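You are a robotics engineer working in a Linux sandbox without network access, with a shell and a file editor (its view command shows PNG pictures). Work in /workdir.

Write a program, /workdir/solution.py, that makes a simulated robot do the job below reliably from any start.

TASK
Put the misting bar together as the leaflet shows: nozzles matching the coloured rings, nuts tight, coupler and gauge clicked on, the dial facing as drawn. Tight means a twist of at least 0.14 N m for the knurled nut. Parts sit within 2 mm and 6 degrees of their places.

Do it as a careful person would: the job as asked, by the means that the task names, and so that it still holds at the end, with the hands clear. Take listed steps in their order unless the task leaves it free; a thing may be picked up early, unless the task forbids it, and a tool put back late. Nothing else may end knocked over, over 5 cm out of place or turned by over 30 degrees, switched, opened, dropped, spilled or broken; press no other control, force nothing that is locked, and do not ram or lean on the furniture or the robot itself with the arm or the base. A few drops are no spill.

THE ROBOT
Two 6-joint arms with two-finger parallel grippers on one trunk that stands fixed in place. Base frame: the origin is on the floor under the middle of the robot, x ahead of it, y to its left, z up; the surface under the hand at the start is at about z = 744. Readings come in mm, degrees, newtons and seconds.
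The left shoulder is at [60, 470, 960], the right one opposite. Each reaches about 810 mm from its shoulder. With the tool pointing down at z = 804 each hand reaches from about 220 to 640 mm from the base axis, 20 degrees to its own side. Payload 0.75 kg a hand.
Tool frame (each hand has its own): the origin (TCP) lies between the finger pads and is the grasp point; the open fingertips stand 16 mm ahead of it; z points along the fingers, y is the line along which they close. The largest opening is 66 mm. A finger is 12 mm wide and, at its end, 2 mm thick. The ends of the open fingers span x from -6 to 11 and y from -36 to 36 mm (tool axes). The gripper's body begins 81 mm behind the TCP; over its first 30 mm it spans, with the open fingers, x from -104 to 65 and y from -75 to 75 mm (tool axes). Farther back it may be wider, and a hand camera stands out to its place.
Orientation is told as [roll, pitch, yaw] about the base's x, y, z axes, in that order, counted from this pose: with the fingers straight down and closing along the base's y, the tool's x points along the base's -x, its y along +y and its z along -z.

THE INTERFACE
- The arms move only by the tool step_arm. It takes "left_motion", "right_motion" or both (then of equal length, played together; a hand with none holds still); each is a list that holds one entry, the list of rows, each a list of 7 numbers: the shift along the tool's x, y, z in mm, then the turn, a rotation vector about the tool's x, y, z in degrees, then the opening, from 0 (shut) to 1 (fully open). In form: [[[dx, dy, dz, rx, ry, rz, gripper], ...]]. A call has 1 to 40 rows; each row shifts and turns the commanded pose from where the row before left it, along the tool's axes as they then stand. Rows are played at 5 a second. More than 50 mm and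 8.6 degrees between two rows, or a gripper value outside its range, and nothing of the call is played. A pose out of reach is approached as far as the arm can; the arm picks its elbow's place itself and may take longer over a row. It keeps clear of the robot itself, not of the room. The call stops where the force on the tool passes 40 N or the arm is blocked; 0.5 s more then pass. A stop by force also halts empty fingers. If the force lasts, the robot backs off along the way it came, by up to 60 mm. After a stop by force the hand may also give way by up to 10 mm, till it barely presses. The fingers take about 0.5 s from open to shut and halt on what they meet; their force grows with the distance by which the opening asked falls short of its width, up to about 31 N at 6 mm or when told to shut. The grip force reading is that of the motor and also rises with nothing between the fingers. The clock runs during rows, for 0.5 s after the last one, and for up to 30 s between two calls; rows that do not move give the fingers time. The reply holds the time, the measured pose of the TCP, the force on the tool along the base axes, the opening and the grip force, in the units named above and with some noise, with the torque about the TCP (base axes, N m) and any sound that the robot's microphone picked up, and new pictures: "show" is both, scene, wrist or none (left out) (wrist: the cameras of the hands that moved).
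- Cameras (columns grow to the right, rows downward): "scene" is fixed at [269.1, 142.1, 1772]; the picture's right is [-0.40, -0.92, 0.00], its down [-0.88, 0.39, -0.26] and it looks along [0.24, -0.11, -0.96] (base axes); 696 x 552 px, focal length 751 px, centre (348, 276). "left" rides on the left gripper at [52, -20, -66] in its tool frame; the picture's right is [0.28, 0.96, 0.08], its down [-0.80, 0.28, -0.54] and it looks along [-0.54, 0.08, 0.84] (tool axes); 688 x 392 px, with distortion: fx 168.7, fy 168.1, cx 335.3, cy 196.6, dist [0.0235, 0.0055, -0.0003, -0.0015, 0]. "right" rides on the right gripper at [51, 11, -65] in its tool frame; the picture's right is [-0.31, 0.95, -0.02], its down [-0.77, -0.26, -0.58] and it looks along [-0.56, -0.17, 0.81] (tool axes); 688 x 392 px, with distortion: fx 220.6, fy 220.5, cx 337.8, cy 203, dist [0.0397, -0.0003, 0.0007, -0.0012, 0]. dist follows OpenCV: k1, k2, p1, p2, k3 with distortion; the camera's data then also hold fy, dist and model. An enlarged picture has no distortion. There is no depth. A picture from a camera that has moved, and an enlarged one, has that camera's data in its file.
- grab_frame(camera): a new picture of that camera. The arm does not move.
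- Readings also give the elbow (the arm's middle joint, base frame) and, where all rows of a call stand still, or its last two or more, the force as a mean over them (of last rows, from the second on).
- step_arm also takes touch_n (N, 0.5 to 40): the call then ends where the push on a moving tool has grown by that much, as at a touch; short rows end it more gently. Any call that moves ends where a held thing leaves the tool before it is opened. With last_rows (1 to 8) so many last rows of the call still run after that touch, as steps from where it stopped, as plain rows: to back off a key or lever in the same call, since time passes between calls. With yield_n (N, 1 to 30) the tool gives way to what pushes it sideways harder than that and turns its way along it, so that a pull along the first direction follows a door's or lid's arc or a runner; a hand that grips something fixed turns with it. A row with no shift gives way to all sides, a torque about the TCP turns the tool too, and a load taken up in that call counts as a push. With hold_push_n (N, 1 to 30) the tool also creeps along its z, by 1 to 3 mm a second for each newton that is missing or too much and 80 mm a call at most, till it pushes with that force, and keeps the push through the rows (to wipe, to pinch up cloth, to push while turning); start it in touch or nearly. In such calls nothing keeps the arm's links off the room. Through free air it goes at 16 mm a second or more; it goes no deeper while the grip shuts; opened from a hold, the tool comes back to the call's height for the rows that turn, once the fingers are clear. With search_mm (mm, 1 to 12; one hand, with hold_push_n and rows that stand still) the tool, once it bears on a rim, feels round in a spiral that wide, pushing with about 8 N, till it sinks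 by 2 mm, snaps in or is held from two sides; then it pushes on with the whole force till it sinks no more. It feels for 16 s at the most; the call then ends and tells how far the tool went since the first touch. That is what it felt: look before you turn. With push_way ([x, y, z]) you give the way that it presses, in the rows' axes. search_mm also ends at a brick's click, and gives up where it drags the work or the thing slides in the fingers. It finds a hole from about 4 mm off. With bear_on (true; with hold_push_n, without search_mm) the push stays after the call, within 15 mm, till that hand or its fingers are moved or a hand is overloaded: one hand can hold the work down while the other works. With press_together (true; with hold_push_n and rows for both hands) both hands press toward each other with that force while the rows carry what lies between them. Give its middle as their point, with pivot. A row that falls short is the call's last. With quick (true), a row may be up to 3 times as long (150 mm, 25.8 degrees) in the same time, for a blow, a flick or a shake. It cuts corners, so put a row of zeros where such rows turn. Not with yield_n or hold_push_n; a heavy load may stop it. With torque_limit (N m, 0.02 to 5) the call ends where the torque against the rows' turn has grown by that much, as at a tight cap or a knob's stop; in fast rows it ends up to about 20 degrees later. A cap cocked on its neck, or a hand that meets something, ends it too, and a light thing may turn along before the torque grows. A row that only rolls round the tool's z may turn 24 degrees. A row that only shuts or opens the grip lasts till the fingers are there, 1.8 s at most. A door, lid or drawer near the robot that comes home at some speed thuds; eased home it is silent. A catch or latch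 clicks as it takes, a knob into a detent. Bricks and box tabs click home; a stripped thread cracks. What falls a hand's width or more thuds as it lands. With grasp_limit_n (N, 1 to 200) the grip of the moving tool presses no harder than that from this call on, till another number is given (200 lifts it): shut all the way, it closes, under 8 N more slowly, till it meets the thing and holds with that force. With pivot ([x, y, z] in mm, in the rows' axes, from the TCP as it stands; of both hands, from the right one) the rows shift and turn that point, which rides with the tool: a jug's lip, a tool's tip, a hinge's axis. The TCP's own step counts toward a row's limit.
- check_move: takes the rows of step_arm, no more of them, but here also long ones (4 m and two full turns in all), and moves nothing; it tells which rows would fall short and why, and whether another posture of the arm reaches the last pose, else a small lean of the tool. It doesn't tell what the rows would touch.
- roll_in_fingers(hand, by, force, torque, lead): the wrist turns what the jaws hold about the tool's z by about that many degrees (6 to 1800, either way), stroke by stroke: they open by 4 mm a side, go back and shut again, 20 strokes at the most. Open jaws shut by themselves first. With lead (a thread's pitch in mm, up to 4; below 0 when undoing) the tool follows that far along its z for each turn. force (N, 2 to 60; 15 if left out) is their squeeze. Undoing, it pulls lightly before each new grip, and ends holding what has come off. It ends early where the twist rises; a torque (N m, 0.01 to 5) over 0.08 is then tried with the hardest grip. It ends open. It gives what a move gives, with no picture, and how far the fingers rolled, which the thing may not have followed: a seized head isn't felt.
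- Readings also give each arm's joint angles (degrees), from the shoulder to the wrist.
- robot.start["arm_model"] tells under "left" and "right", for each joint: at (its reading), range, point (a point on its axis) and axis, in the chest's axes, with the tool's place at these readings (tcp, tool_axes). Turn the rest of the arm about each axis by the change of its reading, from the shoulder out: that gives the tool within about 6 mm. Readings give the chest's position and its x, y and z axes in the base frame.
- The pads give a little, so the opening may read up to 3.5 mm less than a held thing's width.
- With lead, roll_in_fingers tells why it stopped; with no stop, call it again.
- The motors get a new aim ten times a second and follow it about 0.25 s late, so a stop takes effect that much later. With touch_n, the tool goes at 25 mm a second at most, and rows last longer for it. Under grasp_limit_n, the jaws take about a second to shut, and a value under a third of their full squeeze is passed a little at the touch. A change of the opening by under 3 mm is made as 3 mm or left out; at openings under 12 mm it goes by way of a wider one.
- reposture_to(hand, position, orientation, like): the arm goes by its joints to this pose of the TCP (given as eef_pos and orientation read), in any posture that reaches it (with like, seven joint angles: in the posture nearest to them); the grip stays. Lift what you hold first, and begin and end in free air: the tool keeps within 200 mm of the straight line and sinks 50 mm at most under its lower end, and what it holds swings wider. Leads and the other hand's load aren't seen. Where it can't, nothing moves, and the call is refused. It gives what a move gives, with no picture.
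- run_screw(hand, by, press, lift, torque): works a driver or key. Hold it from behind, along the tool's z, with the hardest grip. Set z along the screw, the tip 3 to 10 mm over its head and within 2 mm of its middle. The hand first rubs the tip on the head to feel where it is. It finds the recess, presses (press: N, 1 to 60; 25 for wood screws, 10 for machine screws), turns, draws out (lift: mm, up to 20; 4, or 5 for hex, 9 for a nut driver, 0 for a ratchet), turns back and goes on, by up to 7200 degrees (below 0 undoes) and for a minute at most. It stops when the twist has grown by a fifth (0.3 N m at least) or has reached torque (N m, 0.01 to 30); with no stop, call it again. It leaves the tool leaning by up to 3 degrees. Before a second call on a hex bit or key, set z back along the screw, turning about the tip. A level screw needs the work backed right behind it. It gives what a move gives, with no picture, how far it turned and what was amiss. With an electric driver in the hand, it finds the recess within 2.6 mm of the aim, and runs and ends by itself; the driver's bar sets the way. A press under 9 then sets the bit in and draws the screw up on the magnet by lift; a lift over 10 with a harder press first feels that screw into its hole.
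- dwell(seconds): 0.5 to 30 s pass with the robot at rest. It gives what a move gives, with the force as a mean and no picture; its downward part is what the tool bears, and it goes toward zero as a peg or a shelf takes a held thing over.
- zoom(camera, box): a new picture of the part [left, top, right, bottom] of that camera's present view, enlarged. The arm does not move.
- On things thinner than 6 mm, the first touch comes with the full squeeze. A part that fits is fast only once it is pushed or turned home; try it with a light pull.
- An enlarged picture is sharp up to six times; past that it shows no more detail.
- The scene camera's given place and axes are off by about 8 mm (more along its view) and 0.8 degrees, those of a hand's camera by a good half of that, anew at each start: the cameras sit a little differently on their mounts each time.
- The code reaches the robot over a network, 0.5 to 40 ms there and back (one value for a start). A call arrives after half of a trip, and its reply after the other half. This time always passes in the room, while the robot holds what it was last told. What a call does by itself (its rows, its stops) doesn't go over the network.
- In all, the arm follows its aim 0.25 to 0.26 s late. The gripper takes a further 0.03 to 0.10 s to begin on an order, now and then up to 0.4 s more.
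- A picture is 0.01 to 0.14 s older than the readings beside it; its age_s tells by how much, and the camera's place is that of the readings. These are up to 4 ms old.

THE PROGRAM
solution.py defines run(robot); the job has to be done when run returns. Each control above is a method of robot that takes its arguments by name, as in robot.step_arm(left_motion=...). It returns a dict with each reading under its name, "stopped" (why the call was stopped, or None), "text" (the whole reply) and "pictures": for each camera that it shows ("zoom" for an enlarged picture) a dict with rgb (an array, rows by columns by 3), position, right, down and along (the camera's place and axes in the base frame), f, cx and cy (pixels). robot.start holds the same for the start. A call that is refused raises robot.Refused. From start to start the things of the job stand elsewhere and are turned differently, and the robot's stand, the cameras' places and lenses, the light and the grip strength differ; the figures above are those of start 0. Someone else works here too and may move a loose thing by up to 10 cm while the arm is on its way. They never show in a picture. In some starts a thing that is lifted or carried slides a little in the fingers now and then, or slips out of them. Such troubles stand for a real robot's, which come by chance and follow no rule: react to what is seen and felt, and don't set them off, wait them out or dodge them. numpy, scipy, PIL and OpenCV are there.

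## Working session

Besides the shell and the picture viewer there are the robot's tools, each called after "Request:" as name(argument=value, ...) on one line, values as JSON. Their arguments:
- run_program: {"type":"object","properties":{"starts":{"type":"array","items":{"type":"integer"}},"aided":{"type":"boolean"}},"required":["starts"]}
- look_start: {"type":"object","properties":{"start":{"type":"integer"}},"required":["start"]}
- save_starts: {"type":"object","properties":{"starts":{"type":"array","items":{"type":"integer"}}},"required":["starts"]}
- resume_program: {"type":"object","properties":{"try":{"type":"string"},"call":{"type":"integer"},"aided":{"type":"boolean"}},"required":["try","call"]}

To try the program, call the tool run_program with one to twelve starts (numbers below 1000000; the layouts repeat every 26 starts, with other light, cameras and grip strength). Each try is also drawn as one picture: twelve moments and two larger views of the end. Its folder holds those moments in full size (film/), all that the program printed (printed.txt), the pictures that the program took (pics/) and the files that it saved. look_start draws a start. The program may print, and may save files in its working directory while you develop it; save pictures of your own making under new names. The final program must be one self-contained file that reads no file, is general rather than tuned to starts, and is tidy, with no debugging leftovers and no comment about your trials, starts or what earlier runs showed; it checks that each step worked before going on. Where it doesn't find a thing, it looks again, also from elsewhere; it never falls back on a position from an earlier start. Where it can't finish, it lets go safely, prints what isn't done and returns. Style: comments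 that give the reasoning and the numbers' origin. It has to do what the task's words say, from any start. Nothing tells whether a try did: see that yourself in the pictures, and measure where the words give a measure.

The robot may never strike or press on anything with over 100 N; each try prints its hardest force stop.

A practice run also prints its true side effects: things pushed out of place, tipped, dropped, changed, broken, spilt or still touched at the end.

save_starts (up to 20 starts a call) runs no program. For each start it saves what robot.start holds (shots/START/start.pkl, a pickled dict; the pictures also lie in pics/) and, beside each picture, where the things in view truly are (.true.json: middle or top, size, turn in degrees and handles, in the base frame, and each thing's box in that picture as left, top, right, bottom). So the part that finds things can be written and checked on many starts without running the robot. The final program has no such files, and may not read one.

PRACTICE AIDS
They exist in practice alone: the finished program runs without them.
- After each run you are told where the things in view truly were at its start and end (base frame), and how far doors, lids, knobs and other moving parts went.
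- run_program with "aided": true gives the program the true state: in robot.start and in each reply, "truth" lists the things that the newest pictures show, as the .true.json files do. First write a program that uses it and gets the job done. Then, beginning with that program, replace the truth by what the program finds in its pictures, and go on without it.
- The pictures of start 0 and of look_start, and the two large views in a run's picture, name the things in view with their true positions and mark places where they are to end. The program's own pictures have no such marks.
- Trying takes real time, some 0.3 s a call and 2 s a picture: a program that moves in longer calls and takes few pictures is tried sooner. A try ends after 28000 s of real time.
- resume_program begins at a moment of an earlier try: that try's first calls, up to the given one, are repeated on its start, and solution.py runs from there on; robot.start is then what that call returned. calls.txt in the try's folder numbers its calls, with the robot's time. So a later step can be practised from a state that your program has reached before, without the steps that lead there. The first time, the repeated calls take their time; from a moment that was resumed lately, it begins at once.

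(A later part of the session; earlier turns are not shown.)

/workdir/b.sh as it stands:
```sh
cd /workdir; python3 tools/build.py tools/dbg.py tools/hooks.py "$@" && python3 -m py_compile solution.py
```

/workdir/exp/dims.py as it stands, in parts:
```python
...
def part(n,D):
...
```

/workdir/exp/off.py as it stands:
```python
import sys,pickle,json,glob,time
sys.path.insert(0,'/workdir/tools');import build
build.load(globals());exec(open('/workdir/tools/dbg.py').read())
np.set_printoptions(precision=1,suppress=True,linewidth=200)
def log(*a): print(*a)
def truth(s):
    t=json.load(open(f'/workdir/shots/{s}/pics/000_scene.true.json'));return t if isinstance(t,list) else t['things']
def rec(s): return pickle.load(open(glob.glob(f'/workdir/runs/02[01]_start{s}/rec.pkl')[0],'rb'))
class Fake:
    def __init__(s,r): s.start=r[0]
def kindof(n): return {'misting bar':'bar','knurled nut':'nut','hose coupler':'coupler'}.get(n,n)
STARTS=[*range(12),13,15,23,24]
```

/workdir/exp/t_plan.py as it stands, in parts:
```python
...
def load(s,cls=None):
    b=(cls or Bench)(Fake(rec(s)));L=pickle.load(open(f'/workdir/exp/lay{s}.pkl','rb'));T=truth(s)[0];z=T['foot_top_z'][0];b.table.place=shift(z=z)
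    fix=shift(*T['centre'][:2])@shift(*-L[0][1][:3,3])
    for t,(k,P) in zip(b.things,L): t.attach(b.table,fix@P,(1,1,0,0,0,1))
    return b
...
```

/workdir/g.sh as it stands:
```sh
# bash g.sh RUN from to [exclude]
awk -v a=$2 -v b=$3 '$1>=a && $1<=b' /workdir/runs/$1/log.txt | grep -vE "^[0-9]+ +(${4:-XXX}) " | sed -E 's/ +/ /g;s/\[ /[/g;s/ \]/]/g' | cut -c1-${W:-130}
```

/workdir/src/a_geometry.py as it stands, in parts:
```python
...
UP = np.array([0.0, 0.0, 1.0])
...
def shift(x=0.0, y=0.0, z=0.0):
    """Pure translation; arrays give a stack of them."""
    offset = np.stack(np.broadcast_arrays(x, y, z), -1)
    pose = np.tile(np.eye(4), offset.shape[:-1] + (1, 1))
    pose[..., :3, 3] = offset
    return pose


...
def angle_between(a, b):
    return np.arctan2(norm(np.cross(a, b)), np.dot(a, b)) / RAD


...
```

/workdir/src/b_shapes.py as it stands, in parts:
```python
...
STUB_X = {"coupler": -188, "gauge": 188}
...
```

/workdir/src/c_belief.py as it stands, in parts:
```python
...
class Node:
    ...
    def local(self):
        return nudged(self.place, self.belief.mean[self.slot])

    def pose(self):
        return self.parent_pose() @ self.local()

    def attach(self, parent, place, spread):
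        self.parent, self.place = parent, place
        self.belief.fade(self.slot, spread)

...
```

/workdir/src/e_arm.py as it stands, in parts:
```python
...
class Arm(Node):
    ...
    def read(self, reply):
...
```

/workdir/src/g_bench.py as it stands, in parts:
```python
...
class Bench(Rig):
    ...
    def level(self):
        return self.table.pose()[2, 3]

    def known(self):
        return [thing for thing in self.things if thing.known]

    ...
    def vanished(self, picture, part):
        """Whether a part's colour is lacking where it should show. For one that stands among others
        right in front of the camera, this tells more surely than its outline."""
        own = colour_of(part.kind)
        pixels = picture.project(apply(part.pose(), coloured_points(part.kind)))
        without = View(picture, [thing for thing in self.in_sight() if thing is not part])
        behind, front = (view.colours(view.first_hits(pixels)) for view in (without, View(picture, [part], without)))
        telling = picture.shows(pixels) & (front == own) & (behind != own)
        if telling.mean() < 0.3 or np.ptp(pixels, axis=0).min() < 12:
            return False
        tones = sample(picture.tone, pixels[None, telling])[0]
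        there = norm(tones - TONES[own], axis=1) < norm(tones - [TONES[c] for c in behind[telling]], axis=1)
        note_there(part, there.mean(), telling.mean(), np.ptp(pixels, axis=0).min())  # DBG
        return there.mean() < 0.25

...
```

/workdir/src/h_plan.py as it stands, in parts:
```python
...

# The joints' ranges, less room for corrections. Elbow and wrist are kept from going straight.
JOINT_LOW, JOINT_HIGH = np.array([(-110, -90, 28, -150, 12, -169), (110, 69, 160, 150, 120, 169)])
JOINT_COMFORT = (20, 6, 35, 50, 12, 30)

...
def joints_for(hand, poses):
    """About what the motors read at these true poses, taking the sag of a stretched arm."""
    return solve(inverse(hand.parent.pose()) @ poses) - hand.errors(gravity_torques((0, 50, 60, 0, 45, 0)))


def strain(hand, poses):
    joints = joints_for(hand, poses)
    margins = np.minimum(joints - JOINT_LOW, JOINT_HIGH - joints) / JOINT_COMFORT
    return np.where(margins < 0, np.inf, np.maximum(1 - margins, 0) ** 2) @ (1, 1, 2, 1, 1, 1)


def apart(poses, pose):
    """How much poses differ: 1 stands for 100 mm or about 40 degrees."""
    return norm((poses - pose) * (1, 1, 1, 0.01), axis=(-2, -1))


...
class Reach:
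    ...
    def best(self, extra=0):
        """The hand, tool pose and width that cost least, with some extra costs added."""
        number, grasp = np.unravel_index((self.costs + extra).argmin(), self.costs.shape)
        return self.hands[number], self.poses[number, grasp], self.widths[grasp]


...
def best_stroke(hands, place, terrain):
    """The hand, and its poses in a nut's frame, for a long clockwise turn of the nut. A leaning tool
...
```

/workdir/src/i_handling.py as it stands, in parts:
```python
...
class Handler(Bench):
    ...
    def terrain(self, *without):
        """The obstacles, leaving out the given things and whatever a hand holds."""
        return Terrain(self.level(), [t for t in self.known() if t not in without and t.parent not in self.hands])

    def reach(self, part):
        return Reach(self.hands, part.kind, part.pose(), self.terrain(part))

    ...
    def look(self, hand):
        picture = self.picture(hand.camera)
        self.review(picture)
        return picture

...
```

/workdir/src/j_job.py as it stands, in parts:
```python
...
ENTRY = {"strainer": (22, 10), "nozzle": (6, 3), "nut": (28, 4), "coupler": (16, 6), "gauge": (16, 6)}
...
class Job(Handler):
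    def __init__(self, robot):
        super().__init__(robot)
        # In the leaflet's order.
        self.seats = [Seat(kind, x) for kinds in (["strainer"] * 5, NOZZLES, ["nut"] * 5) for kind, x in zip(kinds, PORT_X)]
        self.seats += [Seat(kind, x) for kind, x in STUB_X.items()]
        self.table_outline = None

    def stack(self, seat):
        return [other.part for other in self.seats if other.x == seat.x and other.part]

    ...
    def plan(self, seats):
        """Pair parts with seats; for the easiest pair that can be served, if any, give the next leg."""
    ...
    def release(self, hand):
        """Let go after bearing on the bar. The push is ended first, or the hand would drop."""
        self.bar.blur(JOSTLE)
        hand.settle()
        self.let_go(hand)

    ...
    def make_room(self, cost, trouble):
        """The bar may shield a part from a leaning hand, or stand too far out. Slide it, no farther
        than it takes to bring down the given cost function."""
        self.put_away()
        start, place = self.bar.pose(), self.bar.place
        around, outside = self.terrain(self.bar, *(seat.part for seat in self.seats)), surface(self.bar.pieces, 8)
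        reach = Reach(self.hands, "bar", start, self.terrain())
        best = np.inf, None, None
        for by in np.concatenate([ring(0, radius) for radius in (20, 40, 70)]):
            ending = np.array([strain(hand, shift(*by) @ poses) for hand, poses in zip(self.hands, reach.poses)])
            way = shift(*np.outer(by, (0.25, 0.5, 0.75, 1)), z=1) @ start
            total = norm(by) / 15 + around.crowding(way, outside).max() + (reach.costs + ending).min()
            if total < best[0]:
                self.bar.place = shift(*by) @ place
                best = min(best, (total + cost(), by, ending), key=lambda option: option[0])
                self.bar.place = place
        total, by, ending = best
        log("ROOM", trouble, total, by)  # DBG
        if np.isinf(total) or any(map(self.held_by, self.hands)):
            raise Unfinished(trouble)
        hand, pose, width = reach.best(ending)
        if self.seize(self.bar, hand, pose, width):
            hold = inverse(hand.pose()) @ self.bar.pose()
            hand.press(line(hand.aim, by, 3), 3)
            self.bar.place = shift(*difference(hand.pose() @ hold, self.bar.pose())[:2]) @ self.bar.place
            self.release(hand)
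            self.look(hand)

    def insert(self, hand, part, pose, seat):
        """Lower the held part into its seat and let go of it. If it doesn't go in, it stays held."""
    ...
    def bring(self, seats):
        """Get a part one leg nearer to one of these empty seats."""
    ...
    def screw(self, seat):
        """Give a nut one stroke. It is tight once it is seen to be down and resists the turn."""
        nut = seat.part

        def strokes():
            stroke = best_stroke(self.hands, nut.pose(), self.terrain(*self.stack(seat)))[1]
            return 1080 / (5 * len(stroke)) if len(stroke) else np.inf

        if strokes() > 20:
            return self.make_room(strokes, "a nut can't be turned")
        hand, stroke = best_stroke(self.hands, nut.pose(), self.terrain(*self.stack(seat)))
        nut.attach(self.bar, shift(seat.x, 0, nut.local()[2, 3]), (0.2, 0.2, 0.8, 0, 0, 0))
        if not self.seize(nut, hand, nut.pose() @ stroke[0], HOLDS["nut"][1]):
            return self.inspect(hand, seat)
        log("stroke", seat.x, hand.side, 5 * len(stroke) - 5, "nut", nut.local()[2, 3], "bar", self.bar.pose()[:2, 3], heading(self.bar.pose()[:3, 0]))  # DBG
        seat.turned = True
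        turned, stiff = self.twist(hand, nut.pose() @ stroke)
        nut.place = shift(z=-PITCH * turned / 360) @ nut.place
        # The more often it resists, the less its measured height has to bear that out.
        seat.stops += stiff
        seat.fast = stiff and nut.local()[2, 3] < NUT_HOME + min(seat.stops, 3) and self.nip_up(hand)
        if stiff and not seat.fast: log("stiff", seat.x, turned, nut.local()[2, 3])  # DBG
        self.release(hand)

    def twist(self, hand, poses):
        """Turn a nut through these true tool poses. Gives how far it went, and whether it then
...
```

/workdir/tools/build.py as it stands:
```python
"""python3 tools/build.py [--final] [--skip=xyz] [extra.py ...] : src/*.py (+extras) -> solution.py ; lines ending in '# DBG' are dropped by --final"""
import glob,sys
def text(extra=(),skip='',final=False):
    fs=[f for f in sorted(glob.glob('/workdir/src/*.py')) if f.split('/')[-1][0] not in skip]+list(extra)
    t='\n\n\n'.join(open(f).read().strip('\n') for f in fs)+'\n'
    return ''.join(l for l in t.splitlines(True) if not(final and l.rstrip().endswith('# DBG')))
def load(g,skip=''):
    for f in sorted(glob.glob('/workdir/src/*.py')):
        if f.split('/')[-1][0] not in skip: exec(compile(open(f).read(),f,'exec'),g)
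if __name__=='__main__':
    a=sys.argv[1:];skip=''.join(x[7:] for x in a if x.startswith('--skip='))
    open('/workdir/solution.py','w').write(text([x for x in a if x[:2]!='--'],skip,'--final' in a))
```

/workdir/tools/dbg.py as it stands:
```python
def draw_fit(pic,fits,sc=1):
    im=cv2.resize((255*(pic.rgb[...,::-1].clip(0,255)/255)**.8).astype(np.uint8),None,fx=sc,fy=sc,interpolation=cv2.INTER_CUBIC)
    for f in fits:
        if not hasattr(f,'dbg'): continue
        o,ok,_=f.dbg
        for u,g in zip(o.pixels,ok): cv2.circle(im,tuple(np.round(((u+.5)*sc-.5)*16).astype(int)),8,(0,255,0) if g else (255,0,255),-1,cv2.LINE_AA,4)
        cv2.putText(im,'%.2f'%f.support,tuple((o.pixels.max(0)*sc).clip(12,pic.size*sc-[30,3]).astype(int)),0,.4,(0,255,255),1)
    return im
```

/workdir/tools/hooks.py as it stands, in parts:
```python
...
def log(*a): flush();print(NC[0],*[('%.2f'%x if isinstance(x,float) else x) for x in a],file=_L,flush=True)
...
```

```bash
cd /workdir && grep -c "+rac" runs/039_start30/log.txt; grep "+rac" runs/039_start30/log.txt | cut -c1-40; W=150 bash g.sh 039_start21 222 290 XXX
```

```text
2
5   see scene +bar0.96/1408 bar0.96/1408
590   see right gau0.96/222 +rac0.92/370
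222 sink [1.1 0.2 7.8 -0.4 0.1 -0.4] [-0.8 -2.8 4.1] [1.7 -1.5 2.4]
223 sink [-0.5 0.5 3.3 -0.3 0.2 -0.4] [0.1 -3.2 4.1] [0.9 -0.7 2.1]
224 sink [-0.1 -0.1 -0.2 -0.4 0.1 -0.4] [-0.1 -3. 3.3] [-1.6 2.1 4.2]
224 inserted green nozzle 0 -0.15
227 see left bar0.95/800 lea1.00/254 nut1.00/59
228 see left gre0.97/68
228 seated True [0.4 -0.2 -0.1 0.1 0. 0.]
228 LEG yellow nozzle [602.3 -166.3] right cost 2.8 to -60 lean [40. 40.]
231 see right bar0.85/310 lea1.00/136 yel1.00/67
231 land right [3. 1.1 -35. 0.5 -0.8 -0.1] [3. 0.4 5.6] 77.90
232 land right [3. 1.1 -9.7 0.3 -0.5 -0.] [6.4 2. 8.8] 77.88
233 land right [0.4 -0.3 -3.5 0.3 -0.4 0.] [6.8 1.7 8.7] 76.80
234 land right [-0.1 -0.3 0.1 0.2 -0.5 0.1] [6.9 1.3 8.9] 76.57
234 landed 0 [-0.1 -0.3 0.1 0.2 -0.5 0.1]
235 took yellow nozzle 12.20 13.50
238 slid bar 0.04 0.92 [7.3 -1.5 0. 0. 0. -0.4]
238 see right bar0.92/297 lea0.97/60
239 see right yel0.77/57
239 land right [10. -0.8 -18.2 -0.3 0.5 0.] [2.1 0.1 6.9] 32.42
240 land right [2.7 5. -4.6 -0.2 0.4 0.1] [1.6 1.3 8.7] 33.06
241 land right [3.7 5.5 2. 0.3 -0.3 0.] [0.3 3.9 12.5] 32.37
241 land right [3.7 5.5 2. 0.3 -0.3 0.] [0.3 3.9 12.5] 32.37
241 landed 0 [3.7 5.5 2. 0.3 -0.3 0.]
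242 land right [0. -2.8 -22. -0.7 0.4 -0.1] [-0.3 1.1 2.7] 22.64
243 land right [1.5 -0.4 4.2 0.3 -0.2 0.1] [3.7 -0.7 15.1] 25.29
243 land right [1.5 -0.4 4.2 0.3 -0.2 0.1] [3.7 -0.7 15.1] 25.29
243 land right [1.5 -0.4 4.2 0.3 -0.2 0.1] [3.7 -0.7 15.1] 25.29
243 landed 1 [1.5 -0.4 4.2 0.3 -0.2 0.1]
244 land right [-2.1 2.2 -12.2 0.3 -0.3 0.1] [1.2 1.8 12.9] 22.64
245 land right [1.3 -0.7 4.2 0.2 -0.3 0.1] [1.9 1.7 21.3] 25.29
245 land right [1.3 -0.7 4.2 0.2 -0.3 0.1] [1.9 1.7 21.3] 25.29
245 land right [1.3 -0.7 4.2 0.2 -0.3 0.1] [1.9 1.7 21.3] 25.29
245 landed 2 [1.3 -0.7 4.2 0.2 -0.3 0.1]
246 sink [-1.8 1.6 7.5 0.2 -0.1 0.1] [3.8 -0.1 16.9] [6.8 9.5 5.]
247 sink [-1. 0.9 7.3 0.1 -0.2 0.1] [4.1 -0.4 12.6] [-2.8 -2.1 4.3]
248 sink [0.3 1.7 7.3 0.5 -0.5 0.2] [3.5 -1.7 8.] [2.8 6. 5.2]
249 sink [1. 2.7 7.2 0.9 -0.9 0.3] [3.3 -3.2 3.5] [4.4 9.4 8.2]
249 inserted yellow nozzle -60 7.19
250 LEG yellow nozzle [525.5 83.] right cost 5.4 to -60 lean [90. 40.]
252 see right bar0.92/362 lea0.96/80
253 see right yel0.74/57
253 land right [8.4 0.5 -3.2 0.2 -0.3 -0.] [3.1 1.6 21.] 28.66
254 land right [3.5 5.6 4.1 0.2 -0.3 -0.] [3.1 2.8 26.3] 30.36
254 land right [3.5 5.6 4.1 0.2 -0.3 -0.] [3.1 2.8 26.3] 30.36
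254 land right [3.5 5.6 4.1 0.2 -0.3 -0.] [3.1 2.8 26.3] 30.36
254 landed 0 [3.5 5.6 4.1 0.2 -0.3 -0.]
255 land right [-2.3 0.9 -11.6 -0.3 0.8 0.1] [0.4 3.6 13.2] 22.64
256 land right [0.4 -0.9 -5.3 -0.2 0.4 0.] [0.7 2.3 12.] 22.84
257 land right [0.5 -0.8 -1.5 -0.3 0.5 -0.] [3.3 0. 12.3] 24.17
258 land right [-0.1 1.1 4.2 -0.1 0.3 0.1] [3.2 1.2 16.6] 25.17
258 landed 1 [-0.1 1.1 4.2 -0.1 0.3 0.1]
259 land right [0.1 2.6 -11.5 -0. -0.3 -0.1] [1.8 2.7 13.4] 23.32
260 land right [3.2 0.9 2.9 0.1 -0.3 -0.1] [2.9 2.4 20.4] 25.84
260 land right [3.2 0.9 2.9 0.1 -0.3 -0.1] [2.9 2.4 20.4] 25.84
260 land right [3.2 0.9 2.9 0.1 -0.3 -0.1] [2.9 2.4 20.4] 25.84
260 landed 2 [3.2 0.9 2.9 0.1 -0.3 -0.1]
261 sink [-1.9 -0.8 10.3 0.1 0.2 0.1] [2.9 1.4 14.7] [-4.6 -5.1 1.1]
262 sink [-0.1 -1.1 9. 0.4 -0.1 -0.1] [1.8 1.3 11.3] [1.8 4.7 2.4]
263 sink [0.5 -0.5 7. 0.6 -0.3 -0.1] [0.1 1.8 8.8] [-0.4 -0.6 2.6]
264 sink [1. 1.4 6.5 1.2 -0.8 -0.1] [-0.7 0.4 4.5] [6.3 7.5 9.6]
264 inserted yellow nozzle -60 6.53
265 LEG yellow nozzle [525.1 81.1] right cost 6.1 to [325. -25. 742.1] lean [90. 40.]
267 see right bar0.39/515
267 gone bar [531.7 29.9 742.1]
267 see right lea0.65/230 rac0.72/69 cou0.97/58 nut0.98/69 nut0.98/108
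268 see right yel0.79/57
268 land right [0.1 -1.3 -31. 1.1 1.6 0.] [-0. 0.1 3.1] 91.10
269 land right [0.1 0.7 -11.2 -0. 0.4 -0.2] [1.9 0.4 3.1] 92.16
270 land right [-0.4 2.3 -2.4 0.2 0.4 -0.2] [1.7 2.6 4.9] 92.26
271 land right [1.2 2.9 1.6 0.5 0.2 -0.] [1. 6. 6.6] 92.12
271 landed 0 [1.2 2.9 1.6 0.5 0.2 -0.]
272 land right [1.1 -2.5 -19.3 -0.1 -0.1 0.] [1.3 3.5 5.1] 91.20
273 land right [-1.3 -1.8 -9.5 -0.6 0.2 -0.] [1.3 1.3 2.6] 91.57
274 land right [-0.9 -0.1 -2.9 -0.7 0.4 0.2] [-1.2 1.8 3.4] 91.93
275 land right [0.6 -0.2 -0.5 -0.6 0.4 0.2] [-0.5 1.6 3.] 91.85
275 landed 1 [0.6 -0.2 -0.5 -0.6 0.4 0.2]
276 sink [-0.7 -0.4 1.4 0.4 -0.3 0.] [1.3 1.8 3.7] [-0.8 -1. 3.3]
277 sink [-0.2 -0.5 -0.1 0.5 -0.4 0.] [1.5 2. 2.9] [-1.7 -2.9 4.7]
280 see right lea0.58/208 rac0.78/66 cou0.91/94 yel1.00/54 nut1.00/29 nut1.00/43 nut1.00/50
283 see scene +bar0.97/1314 bar0.97/1314
283 LEG yellow nozzle [324.7 -25.5] left cost 0.2 to -60 lean [15. 15.]
285 see left bar0.42/215 rac0.85/354 cou0.95/43 yel1.00/67 nut1.00/87
285 land left [1.4 -3.7 -36.8 0. -0.5 0.9] [0.7 -2.6 3.2] 65.21
286 land left [0.6 -3.3 -9.4 -0.8 -0.2 0.1] [1.2 -6. 7.1] 64.26
287 land left [0.5 -1.1 -3.2 -0.8 -0.2 0.1] [1.5 -6.7 7.1] 63.44
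288 land left [0.1 0.3 0.3 -0.8 -0.2 0.1] [1.5 -6.4 7.4] 62.81
288 landed 0 [0.1 0.3 0.3 -0.8 -0.2 0.1]
289 took yellow nozzle 12.20 13.50
```

```bash
cd /workdir && cat > exp/t_elbow.py <<'EOF'
import glob,re,numpy as np,sys
num=lambda s:[float(x) for x in re.findall(r'-?\d+\.?\d*(?:e-?\d+)?',s)]
R=[];I=[]
for f in sorted(sum((glob.glob(f'/workdir/runs/{p}*/log.txt') for p in sys.argv[1:]),[])):
    el=None;lean=None
    for l in open(f):
        w=l.split()
        if len(w)<2: continue
        v=num(l)
        if w[1]=='LEG': lean=v[-1]
        if w[1]=='land' and len(v)>10: el=v[-1]
        if w[1]=='landed' and v[1]==0 and el: R.append((el,np.hypot(v[2],v[3]),v[4]))
        if w[1]=='inserted' and el: I.append((el,lean,v[-1]>{'strainer':10,'nut':4,'coupler':6,'gauge':6}.get(w[2],3),w[2]))
R=np.array(R)
for a,b in zip((0,30,35,40,45,50,60,70,90,110),(30,35,40,45,50,60,70,90,110,180)):
    m=(R[:,0]>=a)&(R[:,0]<b);J=[i for i in I if a<=i[0]<b]
    if m.any(): print(a,b,m.sum(),'xy',np.percentile(R[m,1],[50,90,100]).round(1),'z',np.percentile(R[m,2],[50,90,100]).round(1),'ins',len(J),'fail',[(i[3],i[1]) for i in J if i[2]])
EOF
python3 exp/t_elbow.py 034 035 038 039
```

```text
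0 30 1 xy [7.7 7.7 7.7] z [5.6 5.6 5.6] ins 4 fail [('strainer', 35.0), ('yellow', 40.0), ('yellow', 40.0), ('gauge', 54.1)]
30 35 4 xy [6.6 8.9 9.8] z [0.9 3.5 4.1] ins 3 fail []
35 40 12 xy [2.4 3.6 3.9] z [1.4 5.  6.2] ins 11 fail [('nut', 45.0), ('nut', 45.0)]
40 45 28 xy [2.2 4.2 5. ] z [0.6 3.9 8.1] ins 16 fail []
45 50 58 xy [1.5 3.1 4.9] z [0.5 3.3 6.1] ins 30 fail [('nut', 50.0), ('nut', 35.0)]
50 60 402 xy [1.  3.3 7. ] z [ 0.3  2.5 11.2] ins 123 fail []
60 70 229 xy [0.9 2.7 4.8] z [0.1 2.1 9.7] ins 130 fail [('yellow', 5.0), ('yellow', 5.0)]
70 90 187 xy [0.9 2.8 4.4] z [0.4 1.9 4.9] ins 42 fail [('coupler', 55.0)]
90 110 116 xy [0.9 2.5 5.4] z [0.3 1.4 3.7] ins 11 fail []
110 180 114 xy [1.1 3.  3.8] z [0.4 1.5 3.4] ins 2 fail []
```

```bash
cd /workdir && cat exp/t_plan2.py; cat > /tmp/e3.py <<'EOF'
import sys;sys.path.insert(0,'tools');from sub import *
sub('g','there.mean() < 0.25','there.mean() < 0.17')
sub('h','''# The joints' ranges, less room for corrections. Elbow and wrist are kept from going straight.
''','''# The joints' ranges, less room for corrections. Elbow and wrist are kept from going straight: with the
# elbow bent by under 40 degrees, a hand comes down several millimetres off its mark.
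''')
sub('h','JOINT_COMFORT = (20, 6, 35, 50, 12, 30)','JOINT_COMFORT, JOINT_COST = (20, 6, 32, 50, 12, 30), (1, 1, 7, 1, 1, 1)')
sub('h','@ (1, 1, 2, 1, 1, 1)','@ JOINT_COST')
sub('j','''        turned, stiff = self.twist(hand, nut.pose() @ stroke)
''','''        # A swinging tool drags the bar by some millimetres, so each stroke also leads back a little.
        if not any(other.turned for other in self.seats) or apart(self.bar.pose(), self.bar_home) > 0.2:
            self.bar_home = self.bar.pose()
        seat.turned = True
        back = (self.bar_home @ nut.local() - nut.pose())[:2, 3].clip(-6, 6)
        turned, stiff = self.twist(hand, shift(*np.linspace(0, back, len(stroke)).T) @ nut.pose() @ stroke)
''')
sub('j','''        seat.turned = True
        # A swinging''','''        # A swinging''')
sub('j','self.table_outline = None','self.table_outline = self.bar_home = None')
sub('j','''[:2]) @ self.bar.place
            self.release(hand)
            self.look(hand)
''','''[:2]) @ self.bar.place
            self.bar_home = self.bar.pose()
            self.release(hand)
            self.look(hand)
''')
EOF
python3 /tmp/e3.py; W=150 bash g.sh 039_start21 1066 1100 XXX
```

```text
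exec(open('/workdir/exp/off.py').read());LIB=1
exec(open('/workdir/exp/t_plan.py').read())
class Stop(Exception): pass
def seize(self,hand,thing,pose,w): print('   bar grasp',hand.side,(inverse(thing.pose())@pose)[:3,3],angle_between(pose[:3,2],-UP));raise Stop
Job.seize=seize
LG=[]
def log(*a):
    LG.append(a)
    if a[0]=='ROOM': print(*a)
for s in [int(a) for a in sys.argv[1:]] or STARTS:
    j=load(s,Job);j.table_outline=cv2.convexHull(np.array([t.pose()[:2,3] for t in j.known()],np.float32));out=[]
    try:
      for step in STEPS:
        while E:=[x for x in j.seats if x.step==step and not x.part]:
            parts,starts,taking,goals,costs=j.pairing(E);leg=j.plan(E)
            if not leg:
                t=time.time()
                try: j.bring(E)
                except Stop: j.bar.place=shift(*[a for a in LG if a[0]=='ROOM'][-1][3])@j.bar.place;print('   %.1fs'%(time.time()-t))
                continue
            p=parts.index(leg.part);x=E[dict(zip(*linear_sum_assignment(costs.clip(0,100))))[p]];x.part=leg.part;leg.part.attach(j.bar,x.place,(1,)*6);out.append(LG[-1][4][5:-2])
        out.append('|')
        if step=='nut': out+=[str(5*len(best_stroke(j.hands,x.part.pose(),j.terrain(*j.stack(x)))[1])) for x in j.seats[10:15]]+['|']
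        if step in STUB_X: out.append('L%.0f'%angle_between(j.reach(x.part).best()[1][:3,2],-UP))
    except Unfinished as e: out.append(str(e))
    print(s,' '.join(out))
1068 see right lea0.76/144 gau0.87/148
1068 land right [4.9 -0.2 -33.4 0. -1.1 -0.4] [4.5 0. 6.3] 81.76
1069 land right [0.5 0.6 -9.8 -0. -0. 0.2] [6.1 -0.5 9.1] 80.42
1070 land right [0.3 0.6 -3.8 -0.3 0.1 0.4] [6.5 2.4 9.1] 80.23
1071 land right [-0.8 -0.8 0. -0.4 0.2 0.5] [5.8 1.6 9.1] 79.75
1071 landed 0 [-0.8 -0.8 0. -0.4 0.2 0.5]
1072 took gauge 37.40 38.80
1075 see right bar0.94/162 lea1.00/76 rac0.91/497
1076 see right gau0.95/84
1076 land right [12.6 -0.8 -21.2 -0.1 -0.2 -0.1] [1.3 0.1 4.2] 34.17
1077 land right [9.8 3. -6.2 0. -0.3 0.3] [2.2 -0.8 5.7] 34.31
1078 land right [9.1 3.2 -3.5 -0. -0.2 0.3] [2.3 -0.9 4.4] 34.31
1079 land right [9.2 3.5 -0.2 0. -0.4 0.3] [3. -0.6 4.2] 34.27
1079 landed 0 [9.2 3.5 -0.2 0. -0.4 0.3]
1080 land right [-0.6 4.8 -29.1 -0.2 1.2 -0.3] [-0.6 1.5 -5.] 22.79
1081 land right [-1.2 0.5 -30.4 -0.4 2. -0.1] [-3. 1.5 -22.7] 22.64
1082 land right [-0.6 -3.3 -12.2 -1. 2. 0.1] [-2.7 -0.9 -20.1] 25.50
1083 land right [-2.4 -1.4 -8. -1.1 2.7 0.1] [-2.8 -2.6 -23.1] 26.11
1084 landed 1 [-3.9 -0.7 -5.4 -1.4 3.2 0.1]
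1085 land right [4.6 5.9 -34.8 0.9 -1.1 -0.2] [-1.4 1.5 -10.4] 22.64
1086 land right [-0.6 -1.4 -26.1 -0.7 1.6 0.2] [-2.3 0.6 -17.3] 23.59
1087 land right [-1.8 -0.4 -17.4 -1.1 1.9 0.2] [-2.1 -1.5 -21.] 24.98
1088 land right [-3.3 -1.3 -8.4 -1.6 2.8 0.2] [-3.1 -1.5 -22.2] 25.99
1089 landed 2 [-2.3 -1.6 2.2 -1.3 2.6 0.5]
1090 sink [2.7 1. 20.1 1.6 -2.8 -0.3] [-1.9 -1.5 -19.5] [-15.2 -4.9 5.5]
1091 sink [3.1 0.3 19.8 1.7 -2.9 -0.4] [-2.1 -0.6 -21.6] [-24.4 -7.8 7.3]
1092 sink [3.9 1.2 17.8 2. -2.9 -0.8] [-2.9 -0.3 -21.5] [-18.5 -8.3 11.4]
1092 inserted gauge 188 17.81
1093 LEG gauge [500.9 -157.4] right cost 9.1 to [325. -25. 742.5] lean [90. 54.1]
1095 see right bar0.76/302 rac0.85/378
1096 see right gau0.99/105
1096 land right [0.9 0.7 -33.5 0.2 0.5 0.1] [0.9 -0.4 1.6] 109.63
1097 land right [1.5 1.1 -10.6 0.1 0.1 0.3] [3.4 1.2 3.4] 109.55
1098 land right [1.4 1.9 -2.2 0.3 -0.2 0.5] [5.1 3.2 5.1] 109.42
1099 land right [0.5 1.1 0.4 0.2 -0.3 0.5] [5.6 4.3 5.5] 109.05
1099 landed 0 [0.5 1.1 0.4 0.2 -0.3 0.5]
1100 sink [0.9 0.3 0.7 -0.3 0.2 -0.5] [4.7 3.6 6.] [-3.1 -5.2 3.3]
```

```bash
cd /workdir && cat exp/off.py exp/t_plan.py | head -40; cat > exp/t_plan3.py <<'EOF'
exec(open('/workdir/exp/off.py').read());LIB=1
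exec(open('/workdir/exp/t_plan.py').read())
class Stop(Exception): pass
def seize(self,thing,hand,pose,w): raise Stop
Job.seize=seize
LG=[]
def log(*a): LG.append(a)
for s in [int(a) for a in sys.argv[1:]] or STARTS:
    j=load(s,Job);j.table_outline=cv2.convexHull(np.array([t.pose()[:2,3] for t in j.known()],np.float32));out=[]
    try:
      for step in ENTRY:
        while E:=[x for x in j.seats if x.step==step and not x.part]:
            leg=j.plan(E)
            if not leg:
                try: j.bring(E)
                except Stop: by=[a for a in LG if a[0]=='ROOM'][-1][3];j.bar.place=shift(*by)@j.bar.place;out.append('ROOM%s'%by.round())
                continue
            e=[joints_for(leg.hand,p)[2] for p in (leg.start,leg.end)]
            out.append(('' if leg.seat else 'r')+('.' if min(e)>48 else '(%d,%d L%d)'%(*e,angle_between(leg.end[:3,2],-UP))))
            if leg.seat: leg.seat.part=leg.part;leg.part.attach(j.bar,leg.seat.place,(1,)*6)
            else: leg.part.attach(j.table,shift(z=-j.level())@leg.place,(1,)*6)
        out.append('|')
        if step=='nut': out+=[' '.join(str(5*len(best_stroke(j.hands,x.part.pose(),j.terrain(*j.stack(x)))[1])) for x in j.seats[10:15])]+['|']
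        if step in STUB_X: out.append('L%.0f '%angle_between(j.reach(j.seats[15+(step=='gauge')].part).best()[1][:3,2],-UP))
    except Unfinished as e: out.append(str(e))
    print(s,''.join(out),flush=True)
EOF
time python3 exp/t_plan3.py
```

```text
import sys,pickle,json,glob,time
sys.path.insert(0,'/workdir/tools');import build
build.load(globals());exec(open('/workdir/tools/dbg.py').read())
np.set_printoptions(precision=1,suppress=True,linewidth=200)
def log(*a): print(*a)
def truth(s):
    t=json.load(open(f'/workdir/shots/{s}/pics/000_scene.true.json'));return t if isinstance(t,list) else t['things']
def rec(s): return pickle.load(open(glob.glob(f'/workdir/runs/02[01]_start{s}/rec.pkl')[0],'rb'))
class Fake:
    def __init__(s,r): s.start=r[0]
def kindof(n): return {'misting bar':'bar','knurled nut':'nut','hose coupler':'coupler'}.get(n,n)
STARTS=[*range(12),13,15,23,24]
exec(open('/workdir/exp/off.py').read())
def load(s,cls=None):
    b=(cls or Bench)(Fake(rec(s)));L=pickle.load(open(f'/workdir/exp/lay{s}.pkl','rb'));T=truth(s)[0];z=T['foot_top_z'][0];b.table.place=shift(z=z)
    fix=shift(*T['centre'][:2])@shift(*-L[0][1][:3,3])
    for t,(k,P) in zip(b.things,L): t.attach(b.table,fix@P,(1,1,0,0,0,1))
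    return b
if __name__=='__main__' and 'LIB' not in globals():
  for s in [int(a) for a in sys.argv[1:]] or STARTS:
    b=load(s);t0=time.time();out=[];ter=Terrain(b.level(),b.things);n=0
    G={}
    for p in b.parts:
        k=p.kind.split()[-1];R=Reach(b.hands,p.kind,p.pose(),Terrain(b.level(),[t for t in b.things if t is not p]))
        xs=[STUB_X[k]] if k in STUB_X else [x for x,c in zip(PORT_X,RING_COLOURS) if k!='nozzle' or c in p.kind]
        for x in xs:
            if (p.kind,x) not in G: G[p.kind,x]=Reach(b.hands,p.kind,b.bar.pose()@shift(x,0,SEAT_HEIGHT[k]+4),ter)
        p.c=[min(first_leg(R,G[p.kind,x],[])[0],20) for x in xs]
        if R.costs.min()>2.5: out.append('%s(%d,%d)%.1f'%(k[:3],*p.pose()[:2,3],R.costs.min()))
    from scipy.optimize import linear_sum_assignment as lsa
    res=[]
    for k in dict.fromkeys(PARTS):
        C=np.array([p.c for p in b.parts if p.kind==k]);res.append(k[:2]+' '+' '.join('%.0f'%c if c<20 else 'X' for c in C[lsa(C)]))
    print(s,'%.0fs'%(time.time()-t0),' | '.join(res),out)
0 .....|.....|.....|170 125 100 95 120|r(39,98 L0).|L0 r(47,86 L54).|L10 
1 .....|.....|.....|340 125 100 105 135|r..|L0 r..|L10 
2 ....(45,54 L45)|.....|....(47,67 L19)|85 110 160 340 340|r..|L30 r..|L0 
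3 .....|....r..|.....|340 165 115 125 340|r..|L0 .|L0 
4 .....|.....|.....|125 90 95 120 340|r..|L5 ROOM[-20.   0.]r(47,85 L40)r.r..|L10 
5 .....|.....|.....|340 140 340 340 340|r..|L0 r..|L0 
6 .....|.....|.....|115 90 125 340 340|r..|L15 .|L0 
7 .....|....r..|.....|340 340 130 115 150|r(46,83 L5).|L0 r.r..|L0 
8 ....(47,59 L35)|....r(47,110 L45).|....ROOM[-61.  35.](47,84 L50)|340 340 130 130 340|r..|L0 .|L10 
9 .....|.....|.....|340 135 110 95 120|r..|L0 ROOM[-17.  10.]r(43,102 L40)r..|L10 
10 .....|.....|....(38,84 L25)|345 340 340 340 245|r..|L0 r.r..|L30 
11 .....|.....|.....|95 85 135 340 340|r..|L20 .|L10 
13 .....|....(120,46 L55)|.....|120 90 90 135 340|r..|L10 r..|L10 
15 .....|....r..|....(45,64 L50)|40 95 120 155 340|r..|L40 r..|L0 
23 .....|.....|....a nut is out of reach
24 .....|....r..|....r..|75 100 130 340 340|.|L40 r..|L10 
real	2m17.111s
user	2m11.708s
sys	0m2.085s
```

```bash
cd /workdir && bash b.sh
```

```text
(no output)
```

Request:
run_program(starts=[56,35,34,41,26,36])

```text
start 56: the program ran to its end; ended at 1973 s after 1064 calls; force stops 0; side effects: none; picture: runs/040_start56/film.png
truly, at the start (base frame, mm): misting bar middle [530.0, -32.0, 770.0], turned -91.0 degrees; strainer middle [444.0, -81.0, 756.0], turned 97.0 degrees; red nozzle middle [503.0, -343.0, 747.0], turned 63.0 degrees; strainer middle [437.0, 241.0, 756.0], turned -63.0 degrees; yellow nozzle middle [376.0, -95.0, 747.0], turned 174.0 degrees; strainer middle [586.0, 197.0, 756.0], turned 161.0 degrees; green nozzle middle [418.0, -196.0, 747.0], turned 143.0 degrees; strainer middle [360.0, 221.0, 756.0], turned 90.0 degrees; green nozzle middle [460.0, 160.0, 747.0], turned 24.0 degrees; strainer middle [289.0, -100.0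, 756.0], turned 35.0 degrees; yellow nozzle middle [352.0, 60.0, 747.0], turned -117.0 degrees; knurled nut middle [621.0, -125.0, 748.0], turned -129.0 degrees; knurled nut middle [377.0, -142.0, 748.0], turned 35.0 degrees; knurled nut middle [387.0, -375.0, 748.0], turned -139.0 degrees; knurled nut middle [325.0, -440.0, 748.0], turned 94.0 degrees; knurled nut middle [403.0, -287.0, 748.0], turned 166.0 degrees
truly, at the end (base frame, mm): misting bar middle [529.0, -33.0, 770.0], turned -84.0 degrees; red nozzle middle [517.0, 86.0, 820.0], turned 16.0 degrees; yellow nozzle middle [541.0, -152.0, 820.0], turned 139.0 degrees; green nozzle middle [535.0, -92.0, 820.0], turned 170.0 degrees; green nozzle middle [529.0, -32.0, 820.0], turned -34.0 degrees; yellow nozzle middle [523.0, 27.0, 820.0], turned -165.0 degrees; knurled nut middle [523.0, 27.0, 806.0], turned -134.0 degrees; knurled nut middle [518.0, 87.0, 806.0], turned 16.0 degrees; knurled nut middle [541.0, -152.0, 806.0], turned -113.0 degrees; knurled nut middle [529.0, -33.0, 806.0], turned -88.0 degrees; knurled nut middle [535.0, -93.0, 806.0], turned 162.0 degrees; hose coupler middle [511.0, 154.0, 807.0], turned 68.0 degrees; pressure gauge middle [547.0, -220.0, 818.0], turned -85.0 degrees
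The misting bar is assembled.

start 35: the program ran to its end; ended at 1725 s after 874 calls; force stops 0; side effects: none; picture: runs/040_start35/film.png
truly, at the start (base frame, mm): misting bar middle [474.0, 2.0, 762.0], turned -94.0 degrees; strainer middle [300.0, 158.0, 748.0], turned -1.0 degrees; red nozzle middle [337.0, -47.0, 739.0], turned 145.0 degrees; strainer middle [325.0, -1.0, 748.0], turned -38.0 degrees; yellow nozzle middle [254.0, -15.0, 739.0], turned 8.0 degrees; strainer middle [556.0, 74.0, 748.0], turned 140.0 degrees; green nozzle middle [576.0, -186.0, 739.0], turned 99.0 degrees; strainer middle [568.0, 5.0, 748.0], turned 95.0 degrees; green nozzle middle [379.0, -63.0, 739.0], turned -19.0 degrees; strainer middle [399.0, 80.0, 748.0], turned -84.0 degrees; yellow nozzle middle [281.0, 111.0, 739.0], turned 152.0 degrees; knurled nut middle [351.0, -242.0, 741.0], turned -93.0 degrees; knurled nut middle [335.0, -339.0, 741.0], turned -2.0 degrees; knurled nut middle [435.0, -343.0, 741.0], turned 4.0 degrees; knurled nut middle [300.0, -178.0, 741.0], turned -72.0 degrees; knurled nut middle [203.0, -243.0, 741.0], turned 149.0 degrees
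truly, at the end (base frame, mm): misting bar middle [467.0, -1.0, 762.0], turned -95.0 degrees; red nozzle middle [477.0, 118.0, 812.0], turned 121.0 degrees; yellow nozzle middle [456.0, -121.0, 812.0], turned -81.0 degrees; green nozzle middle [461.0, -61.0, 812.0], turned 103.0 degrees; green nozzle middle [466.0, -2.0, 812.0], turned 2.0 degrees; yellow nozzle middle [472.0, 59.0, 812.0], turned 104.0 degrees; knurled nut middle [472.0, 58.0, 799.0], turned -124.0 degrees; knurled nut middle [461.0, -61.0, 799.0], turned -69.0 degrees; knurled nut middle [456.0, -121.0, 799.0], turned -85.0 degrees; knurled nut middle [477.0, 118.0, 799.0], turned -88.0 degrees; knurled nut middle [467.0, -1.0, 799.0], turned 35.0 degrees; hose coupler middle [483.0, 186.0, 799.0], turned 75.0 degrees; pressure gauge middle [450.0, -189.0, 810.0], turned 85.0 degrees; strainer holder middle [356.0, 161.0, 740.0], turned -94.0 degrees
The misting bar is assembled.

start 34: the program ran to its end; ended at 1737 s after 880 calls; force stops 0; side effects: none; picture: runs/040_start34/film.png
truly, at the start (base frame, mm): misting bar middle [533.0, -6.0, 765.0], turned -96.0 degrees; strainer middle [335.0, 72.0, 751.0], turned -111.0 degrees; red nozzle middle [651.0, -71.0, 742.0], turned -112.0 degrees; strainer middle [398.0, 320.0, 751.0], turned -85.0 degrees; yellow nozzle middle [621.0, -271.0, 742.0], turned -84.0 degrees; strainer middle [658.0, 135.0, 751.0], turned 91.0 degrees; green nozzle middle [441.0, -213.0, 742.0], turned -5.0 degrees; strainer middle [601.0, 254.0, 751.0], turned 90.0 degrees; green nozzle middle [382.0, -146.0, 742.0], turned -73.0 degrees; strainer middle [314.0, -158.0, 751.0], turned -139.0 degrees; yellow nozzle middle [347.0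, -323.0, 742.0], turned -61.0 degrees; knurled nut middle [629.0, 14.0, 744.0], turned 125.0 degrees; knurled nut middle [450.0, 206.0, 744.0], turned 159.0 degrees; knurled nut middle [514.0, -319.0, 744.0], turned 21.0 degrees; knurled nut middle [541.0, -270.0, 744.0], turned 162.0 degrees; knurled nut middle [616.0, -353.0, 744.0], turned -130.0 degrees
truly, at the end (base frame, mm): misting bar middle [479.0, 19.0, 765.0], turned -94.0 degrees; red nozzle middle [487.0, 138.0, 815.0], turned -86.0 degrees; yellow nozzle middle [483.0, 79.0, 815.0], turned -95.0 degrees; green nozzle middle [474.0, -41.0, 815.0], turned -82.0 degrees; green nozzle middle [478.0, 19.0, 815.0], turned -30.0 degrees; yellow nozzle middle [470.0, -101.0, 815.0], turned -168.0 degrees; knurled nut middle [483.0, 79.0, 802.0], turned 73.0 degrees; knurled nut middle [488.0, 138.0, 802.0], turned 127.0 degrees; knurled nut middle [474.0, -41.0, 802.0], turned 23.0 degrees; knurled nut middle [470.0, -101.0, 802.0], turned 122.0 degrees; knurled nut middle [479.0, 19.0, 802.0], turned -98.0 degrees; hose coupler middle [493.0, 206.0, 802.0], turned 103.0 degrees; pressure gauge middle [465.0, -169.0, 813.0], turned -94.0 degrees
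The misting bar is assembled.

start 41: the program ran to its end; ended at 1789 s after 940 calls; force stops 0; side effects: none; picture: runs/040_start41/film.png
truly, at the start (base frame, mm): misting bar middle [585.0, 147.0, 775.0], turned 94.0 degrees; strainer middle [557.0, 388.0, 762.0], turned -86.0 degrees; red nozzle middle [365.0, 428.0, 753.0], turned -33.0 degrees; strainer middle [362.0, 338.0, 762.0], turned 74.0 degrees; yellow nozzle middle [408.0, -232.0, 753.0], turned 31.0 degrees; strainer middle [422.0, 111.0, 762.0], turned 78.0 degrees; green nozzle middle [327.0, 185.0, 753.0], turned -125.0 degrees; strainer middle [490.0, 280.0, 762.0], turned -98.0 degrees; green nozzle middle [478.0, 88.0, 753.0], turned 23.0 degrees; strainer middle [418.0, 30.0, 762.0], turned 156.0 degrees; yellow nozzle middle [437.0, -89.0, 753.0], turned 48.0 degrees; knurled nut middle [361.0, 22.0, 754.0], turned 55.0 degrees; knurled nut middle [581.0, -156.0, 754.0], turned 178.0 degrees; knurled nut middle [453.0, -152.0, 754.0], turned -177.0 degrees; knurled nut middle [381.0, 124.0, 754.0], turned 24.0 degrees; knurled nut middle [294.0, 48.0, 754.0], turned 138.0 degrees
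truly, at the end (base frame, mm): misting bar middle [533.0, 173.0, 775.0], turned 95.0 degrees; red nozzle middle [542.0, 53.0, 826.0], turned -150.0 degrees; yellow nozzle middle [523.0, 292.0, 826.0], turned -3.0 degrees; green nozzle middle [532.0, 173.0, 826.0], turned -169.0 degrees; green nozzle middle [527.0, 232.0, 826.0], turned -3.0 degrees; yellow nozzle middle [537.0, 113.0, 826.0], turned 52.0 degrees; knurled nut middle [523.0, 292.0, 812.0], turned 126.0 degrees; knurled nut middle [543.0, 53.0, 812.0], turned 153.0 degrees; knurled nut middle [538.0, 113.0, 812.0], turned -120.0 degrees; knurled nut middle [528.0, 232.0, 812.0], turned -13.0 degrees; knurled nut middle [533.0, 173.0, 812.0], turned 86.0 degrees; hose coupler middle [548.0, -15.0, 813.0], turned -176.0 degrees; pressure gauge middle [518.0, 360.0, 824.0], turned 94.0 degrees; strainer holder middle [439.0, 272.0, 753.0], turned -92.0 degrees
The misting bar is assembled.

start 26: the program ran to its end; ended at 755 s after 375 calls; force stops 0; side effects: none; picture: runs/040_start26/film.png
truly, at the start (base frame, mm): misting bar middle [484.0, -5.0, 767.0], turned -95.0 degrees; strainer middle [353.0, 374.0, 753.0], turned -83.0 degrees; red nozzle middle [325.0, 15.0, 744.0], turned 150.0 degrees; strainer middle [533.0, 295.0, 753.0], turned 46.0 degrees; yellow nozzle middle [533.0, -284.0, 744.0], turned -91.0 degrees; strainer middle [560.0, 11.0, 753.0], turned 168.0 degrees; green nozzle middle [280.0, 203.0, 744.0], turned 146.0 degrees; strainer middle [268.0, 79.0, 753.0], turned -40.0 degrees; green nozzle middle [552.0, -132.0, 744.0], turned -84.0 degrees; strainer middle [367.0, -26.0, 753.0], turned 142.0 degrees; yellow nozzle middle [267.0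, 7.0, 744.0], turned -11.0 degrees; knurled nut middle [259.0, -120.0, 745.0], turned 142.0 degrees; knurled nut middle [352.0, -149.0, 745.0], turned 23.0 degrees; knurled nut middle [393.0, -357.0, 745.0], turned -175.0 degrees; knurled nut middle [315.0, -297.0, 745.0], turned -49.0 degrees; knurled nut middle [431.0, 240.0, 745.0], turned 136.0 degrees
truly, at the end (base frame, mm): misting bar middle [484.0, -6.0, 767.0], turned -95.0 degrees; strainer middle [495.0, 113.0, 795.0], turned 114.0 degrees; red nozzle middle [495.0, 113.0, 817.0], turned 96.0 degrees; strainer middle [489.0, 54.0, 795.0], turned -57.0 degrees; yellow nozzle middle [446.0, -145.0, 754.0], turned 115.0 degrees; strainer middle [484.0, -6.0, 795.0], turned 151.0 degrees; green nozzle middle [484.0, -7.0, 817.0], turned -109.0 degrees; green nozzle middle [479.0, -65.0, 817.0], turned -150.0 degrees; strainer middle [473.0, -125.0, 795.0], turned 46.0 degrees; yellow nozzle middle [489.0, 54.0, 817.0], turned 127.0 degrees; knurled nut middle [259.0, -120.0, 745.0], turned 142.0 degrees; knurled nut middle [352.0, -149.0, 745.0], turned 23.0 degrees; knurled nut middle [277.0, -25.0, 745.0], turned -165.0 degrees; knurled nut middle [315.0, -297.0, 745.0], turned -49.0 degrees; knurled nut middle [431.0, 240.0, 745.0], turned 136.0 degrees; hose coupler middle [601.0, 137.0, 748.0], turned 60.0 degrees
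Stopped: no yellow nozzle was found.
Not done: yellow nozzle at 120 mm is missing, nut at -120 mm is missing, nut at -60 mm is missing, nut at 0 mm is missing, nut at 60 mm is missing, nut at 120 mm is missing, coupler at -188 mm is missing, gauge at 188 mm is missing.

start 36: the program ran to its end; ended at 1635 s after 795 calls; force stops 0; side effects: none; picture: runs/040_start36/film.png
truly, at the start (base frame, mm): misting bar middle [502.0, 208.0, 763.0], turned -97.0 degrees; strainer middle [573.0, 98.0, 750.0], turned 158.0 degrees; red nozzle middle [411.0, -71.0, 741.0], turned 128.0 degrees; strainer middle [619.0, 327.0, 750.0], turned 74.0 degrees; yellow nozzle middle [450.0, -170.0, 741.0], turned 69.0 degrees; strainer middle [331.0, 328.0, 750.0], turned 169.0 degrees; green nozzle middle [394.0, 93.0, 741.0], turned 121.0 degrees; strainer middle [499.0, 518.0, 750.0], turned 32.0 degrees; green nozzle middle [382.0, 60.0, 741.0], turned 146.0 degrees; strainer middle [305.0, 258.0, 750.0], turned 143.0 degrees; yellow nozzle middle [337.0, 124.0, 741.0], turned -100.0 degrees; knurled nut middle [380.0, -177.0, 742.0], turned 16.0 degrees; knurled nut middle [596.0, 62.0, 742.0], turned -87.0 degrees; knurled nut middle [278.0, 18.0, 742.0], turned 29.0 degrees; knurled nut middle [596.0, 268.0, 742.0], turned -73.0 degrees; knurled nut middle [582.0, 407.0, 742.0], turned -84.0 degrees
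truly, at the end (base frame, mm): misting bar middle [477.0, 212.0, 763.0], turned -92.0 degrees; red nozzle middle [481.0, 331.0, 814.0], turned 95.0 degrees; yellow nozzle middle [473.0, 92.0, 814.0], turned 61.0 degrees; green nozzle middle [477.0, 212.0, 814.0], turned -22.0 degrees; green nozzle middle [475.0, 152.0, 814.0], turned 53.0 degrees; yellow nozzle middle [479.0, 271.0, 814.0], turned 169.0 degrees; knurled nut middle [473.0, 92.0, 800.0], turned 160.0 degrees; knurled nut middle [475.0, 152.0, 800.0], turned -129.0 degrees; knurled nut middle [481.0, 332.0, 800.0], turned -59.0 degrees; knurled nut middle [477.0, 212.0, 800.0], turned -118.0 degrees; knurled nut middle [479.0, 272.0, 800.0], turned -169.0 degrees; hose coupler middle [483.0, 400.0, 800.0], turned 76.0 degrees; pressure gauge middle [471.0, 24.0, 812.0], turned -92.0 degrees; strainer holder middle [418.0, 410.0, 741.0], turned -95.0 degrees; clementine middle [381.0, -713.0, 761.0], turned -102.0 degrees; clementine middle [376.0, -780.0, 761.0], turned 42.0 degrees
The misting bar is assembled.
```

```bash
cd /workdir; python3 tools/summ.py 040 1500; grep -E "LEG gauge|gone gauge|\+gau|took gauge|ROOM" runs/040_start35/log.txt | cut -c1-170
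```

```text
== 040_start26 strokes 0
77 inserted strainer 60 2.46 ; 284 inserted nut 120 9.38 ; 287 unseated yellow nozzle 120 ; 326 gone yellow nozzle [460.4 -121.9 744.5] ; 345 unseated strainer -60 ; 348 reseated strainer -60 ; 374 UNFINISHED no yellow nozzle was found
== 040_start34 strokes 31 2:0.29 4:0.28 2:0.32 2:0.30 2:0.29
92 inserted strainer -120 2.13 ; 369 ROOM a nut is out of reach 15.21 [-60.6 35.] ; 819 snap@15 ; 876 snap@22
== 040_start35 strokes 32 2:0.27 3:0.29 2:0.31 2:0.28 5:0.33
117 inserted strainer 0 2.66 ; 175 landed 1 [2.1 -2.4 -0.3 -0.4 -0.4 0.] ; 184 slid red nozzle 0.67 0.82 [-0.5 0. 1.2 0.6 3.3 -0.3] ; 814 snap@22 ; 870 snap@15
== 040_start36 strokes 20 3:0.28 5:0.37 2:0.28 6:0.30 5:0.31
231 gone yellow nozzle [446.2 -173.7 733.6] ; 693 snap@22 ; 696 LEG gauge [595.4 -38.7] right cost 19.9 to [346.8 58.2 748.4] lean [45.9 46.3] ; 791 snap@15
== 040_start41 strokes 36 2:0.36 3:0.29 3:0.28 3:0.27 3:0.29
15 gone nut [327.9 111.1 742.1] ; 175 gone nut [406.3 -28.4 743.] ; 268 took yellow nozzle 15.90 13.50 ; 271 gone yellow nozzle [326.3 -8.2 743.4] ; 271 gone nut [294.7 48. 744.2] ; 273 gone nut [294.9 49.3 744.2] ; 298 gone nut [322.8 103. 744.2] ; 449 ROOM a nut can't be turned 17.18 [-34.6 20.] ; 540 ROOM a nut can't be turned 13.18 [-17.3 10.] ; 881 snap@22 ; 936 snap@22
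== 040_start56 strokes 48 2:0.30 2:0.32 2:0.31 3:0.28 4:0.33
924 landed 1 [2.3 2. 0.2 0.1 -0.6 -0.1] ; 951 landed 1 [4. -2.8 4.2 -0.8 0.1 -0.2] ; 954 landed 2 [3.8 -1.9 1.1 -0.3 -0.2 -0.3] ; 979 snap@22 ; 982 LEG gauge [639.8 68.8] left cost 25.7 to [453.2 -76.8 752.4] lean [40.7 40.6] ; 990 took gauge 21.70 25.60 ; 1060 snap@22
5   see scene +bar0.97/1455 bar0.97/1455 +lea0.86/603 lea0.84/603 +rac1.00/702 rac1.00/702 +red1.00/64 red1.00/64 +gau0.95/235 gau0.94/235 +str1.00/64 str1.00/64 +str1.00
817 LEG gauge [578.3 -83.1] right cost 13.9 to [265.   31.6 747.8] lean [21.4 20.6]
824 took gauge 23.90 25.60
837 LEG gauge [264.6  31.4] right cost 5.6 to 188 lean [55.7 54.1]
839   see right rac0.91/286 gau0.72/198 +gau0.74/229 gau0.72/232
839 LEG gauge [264.2  32.2] right cost 5.9 to 188 lean [55.3 54.1]
845 took gauge 37.20 38.80
868 took gauge 16.90 18.00
```

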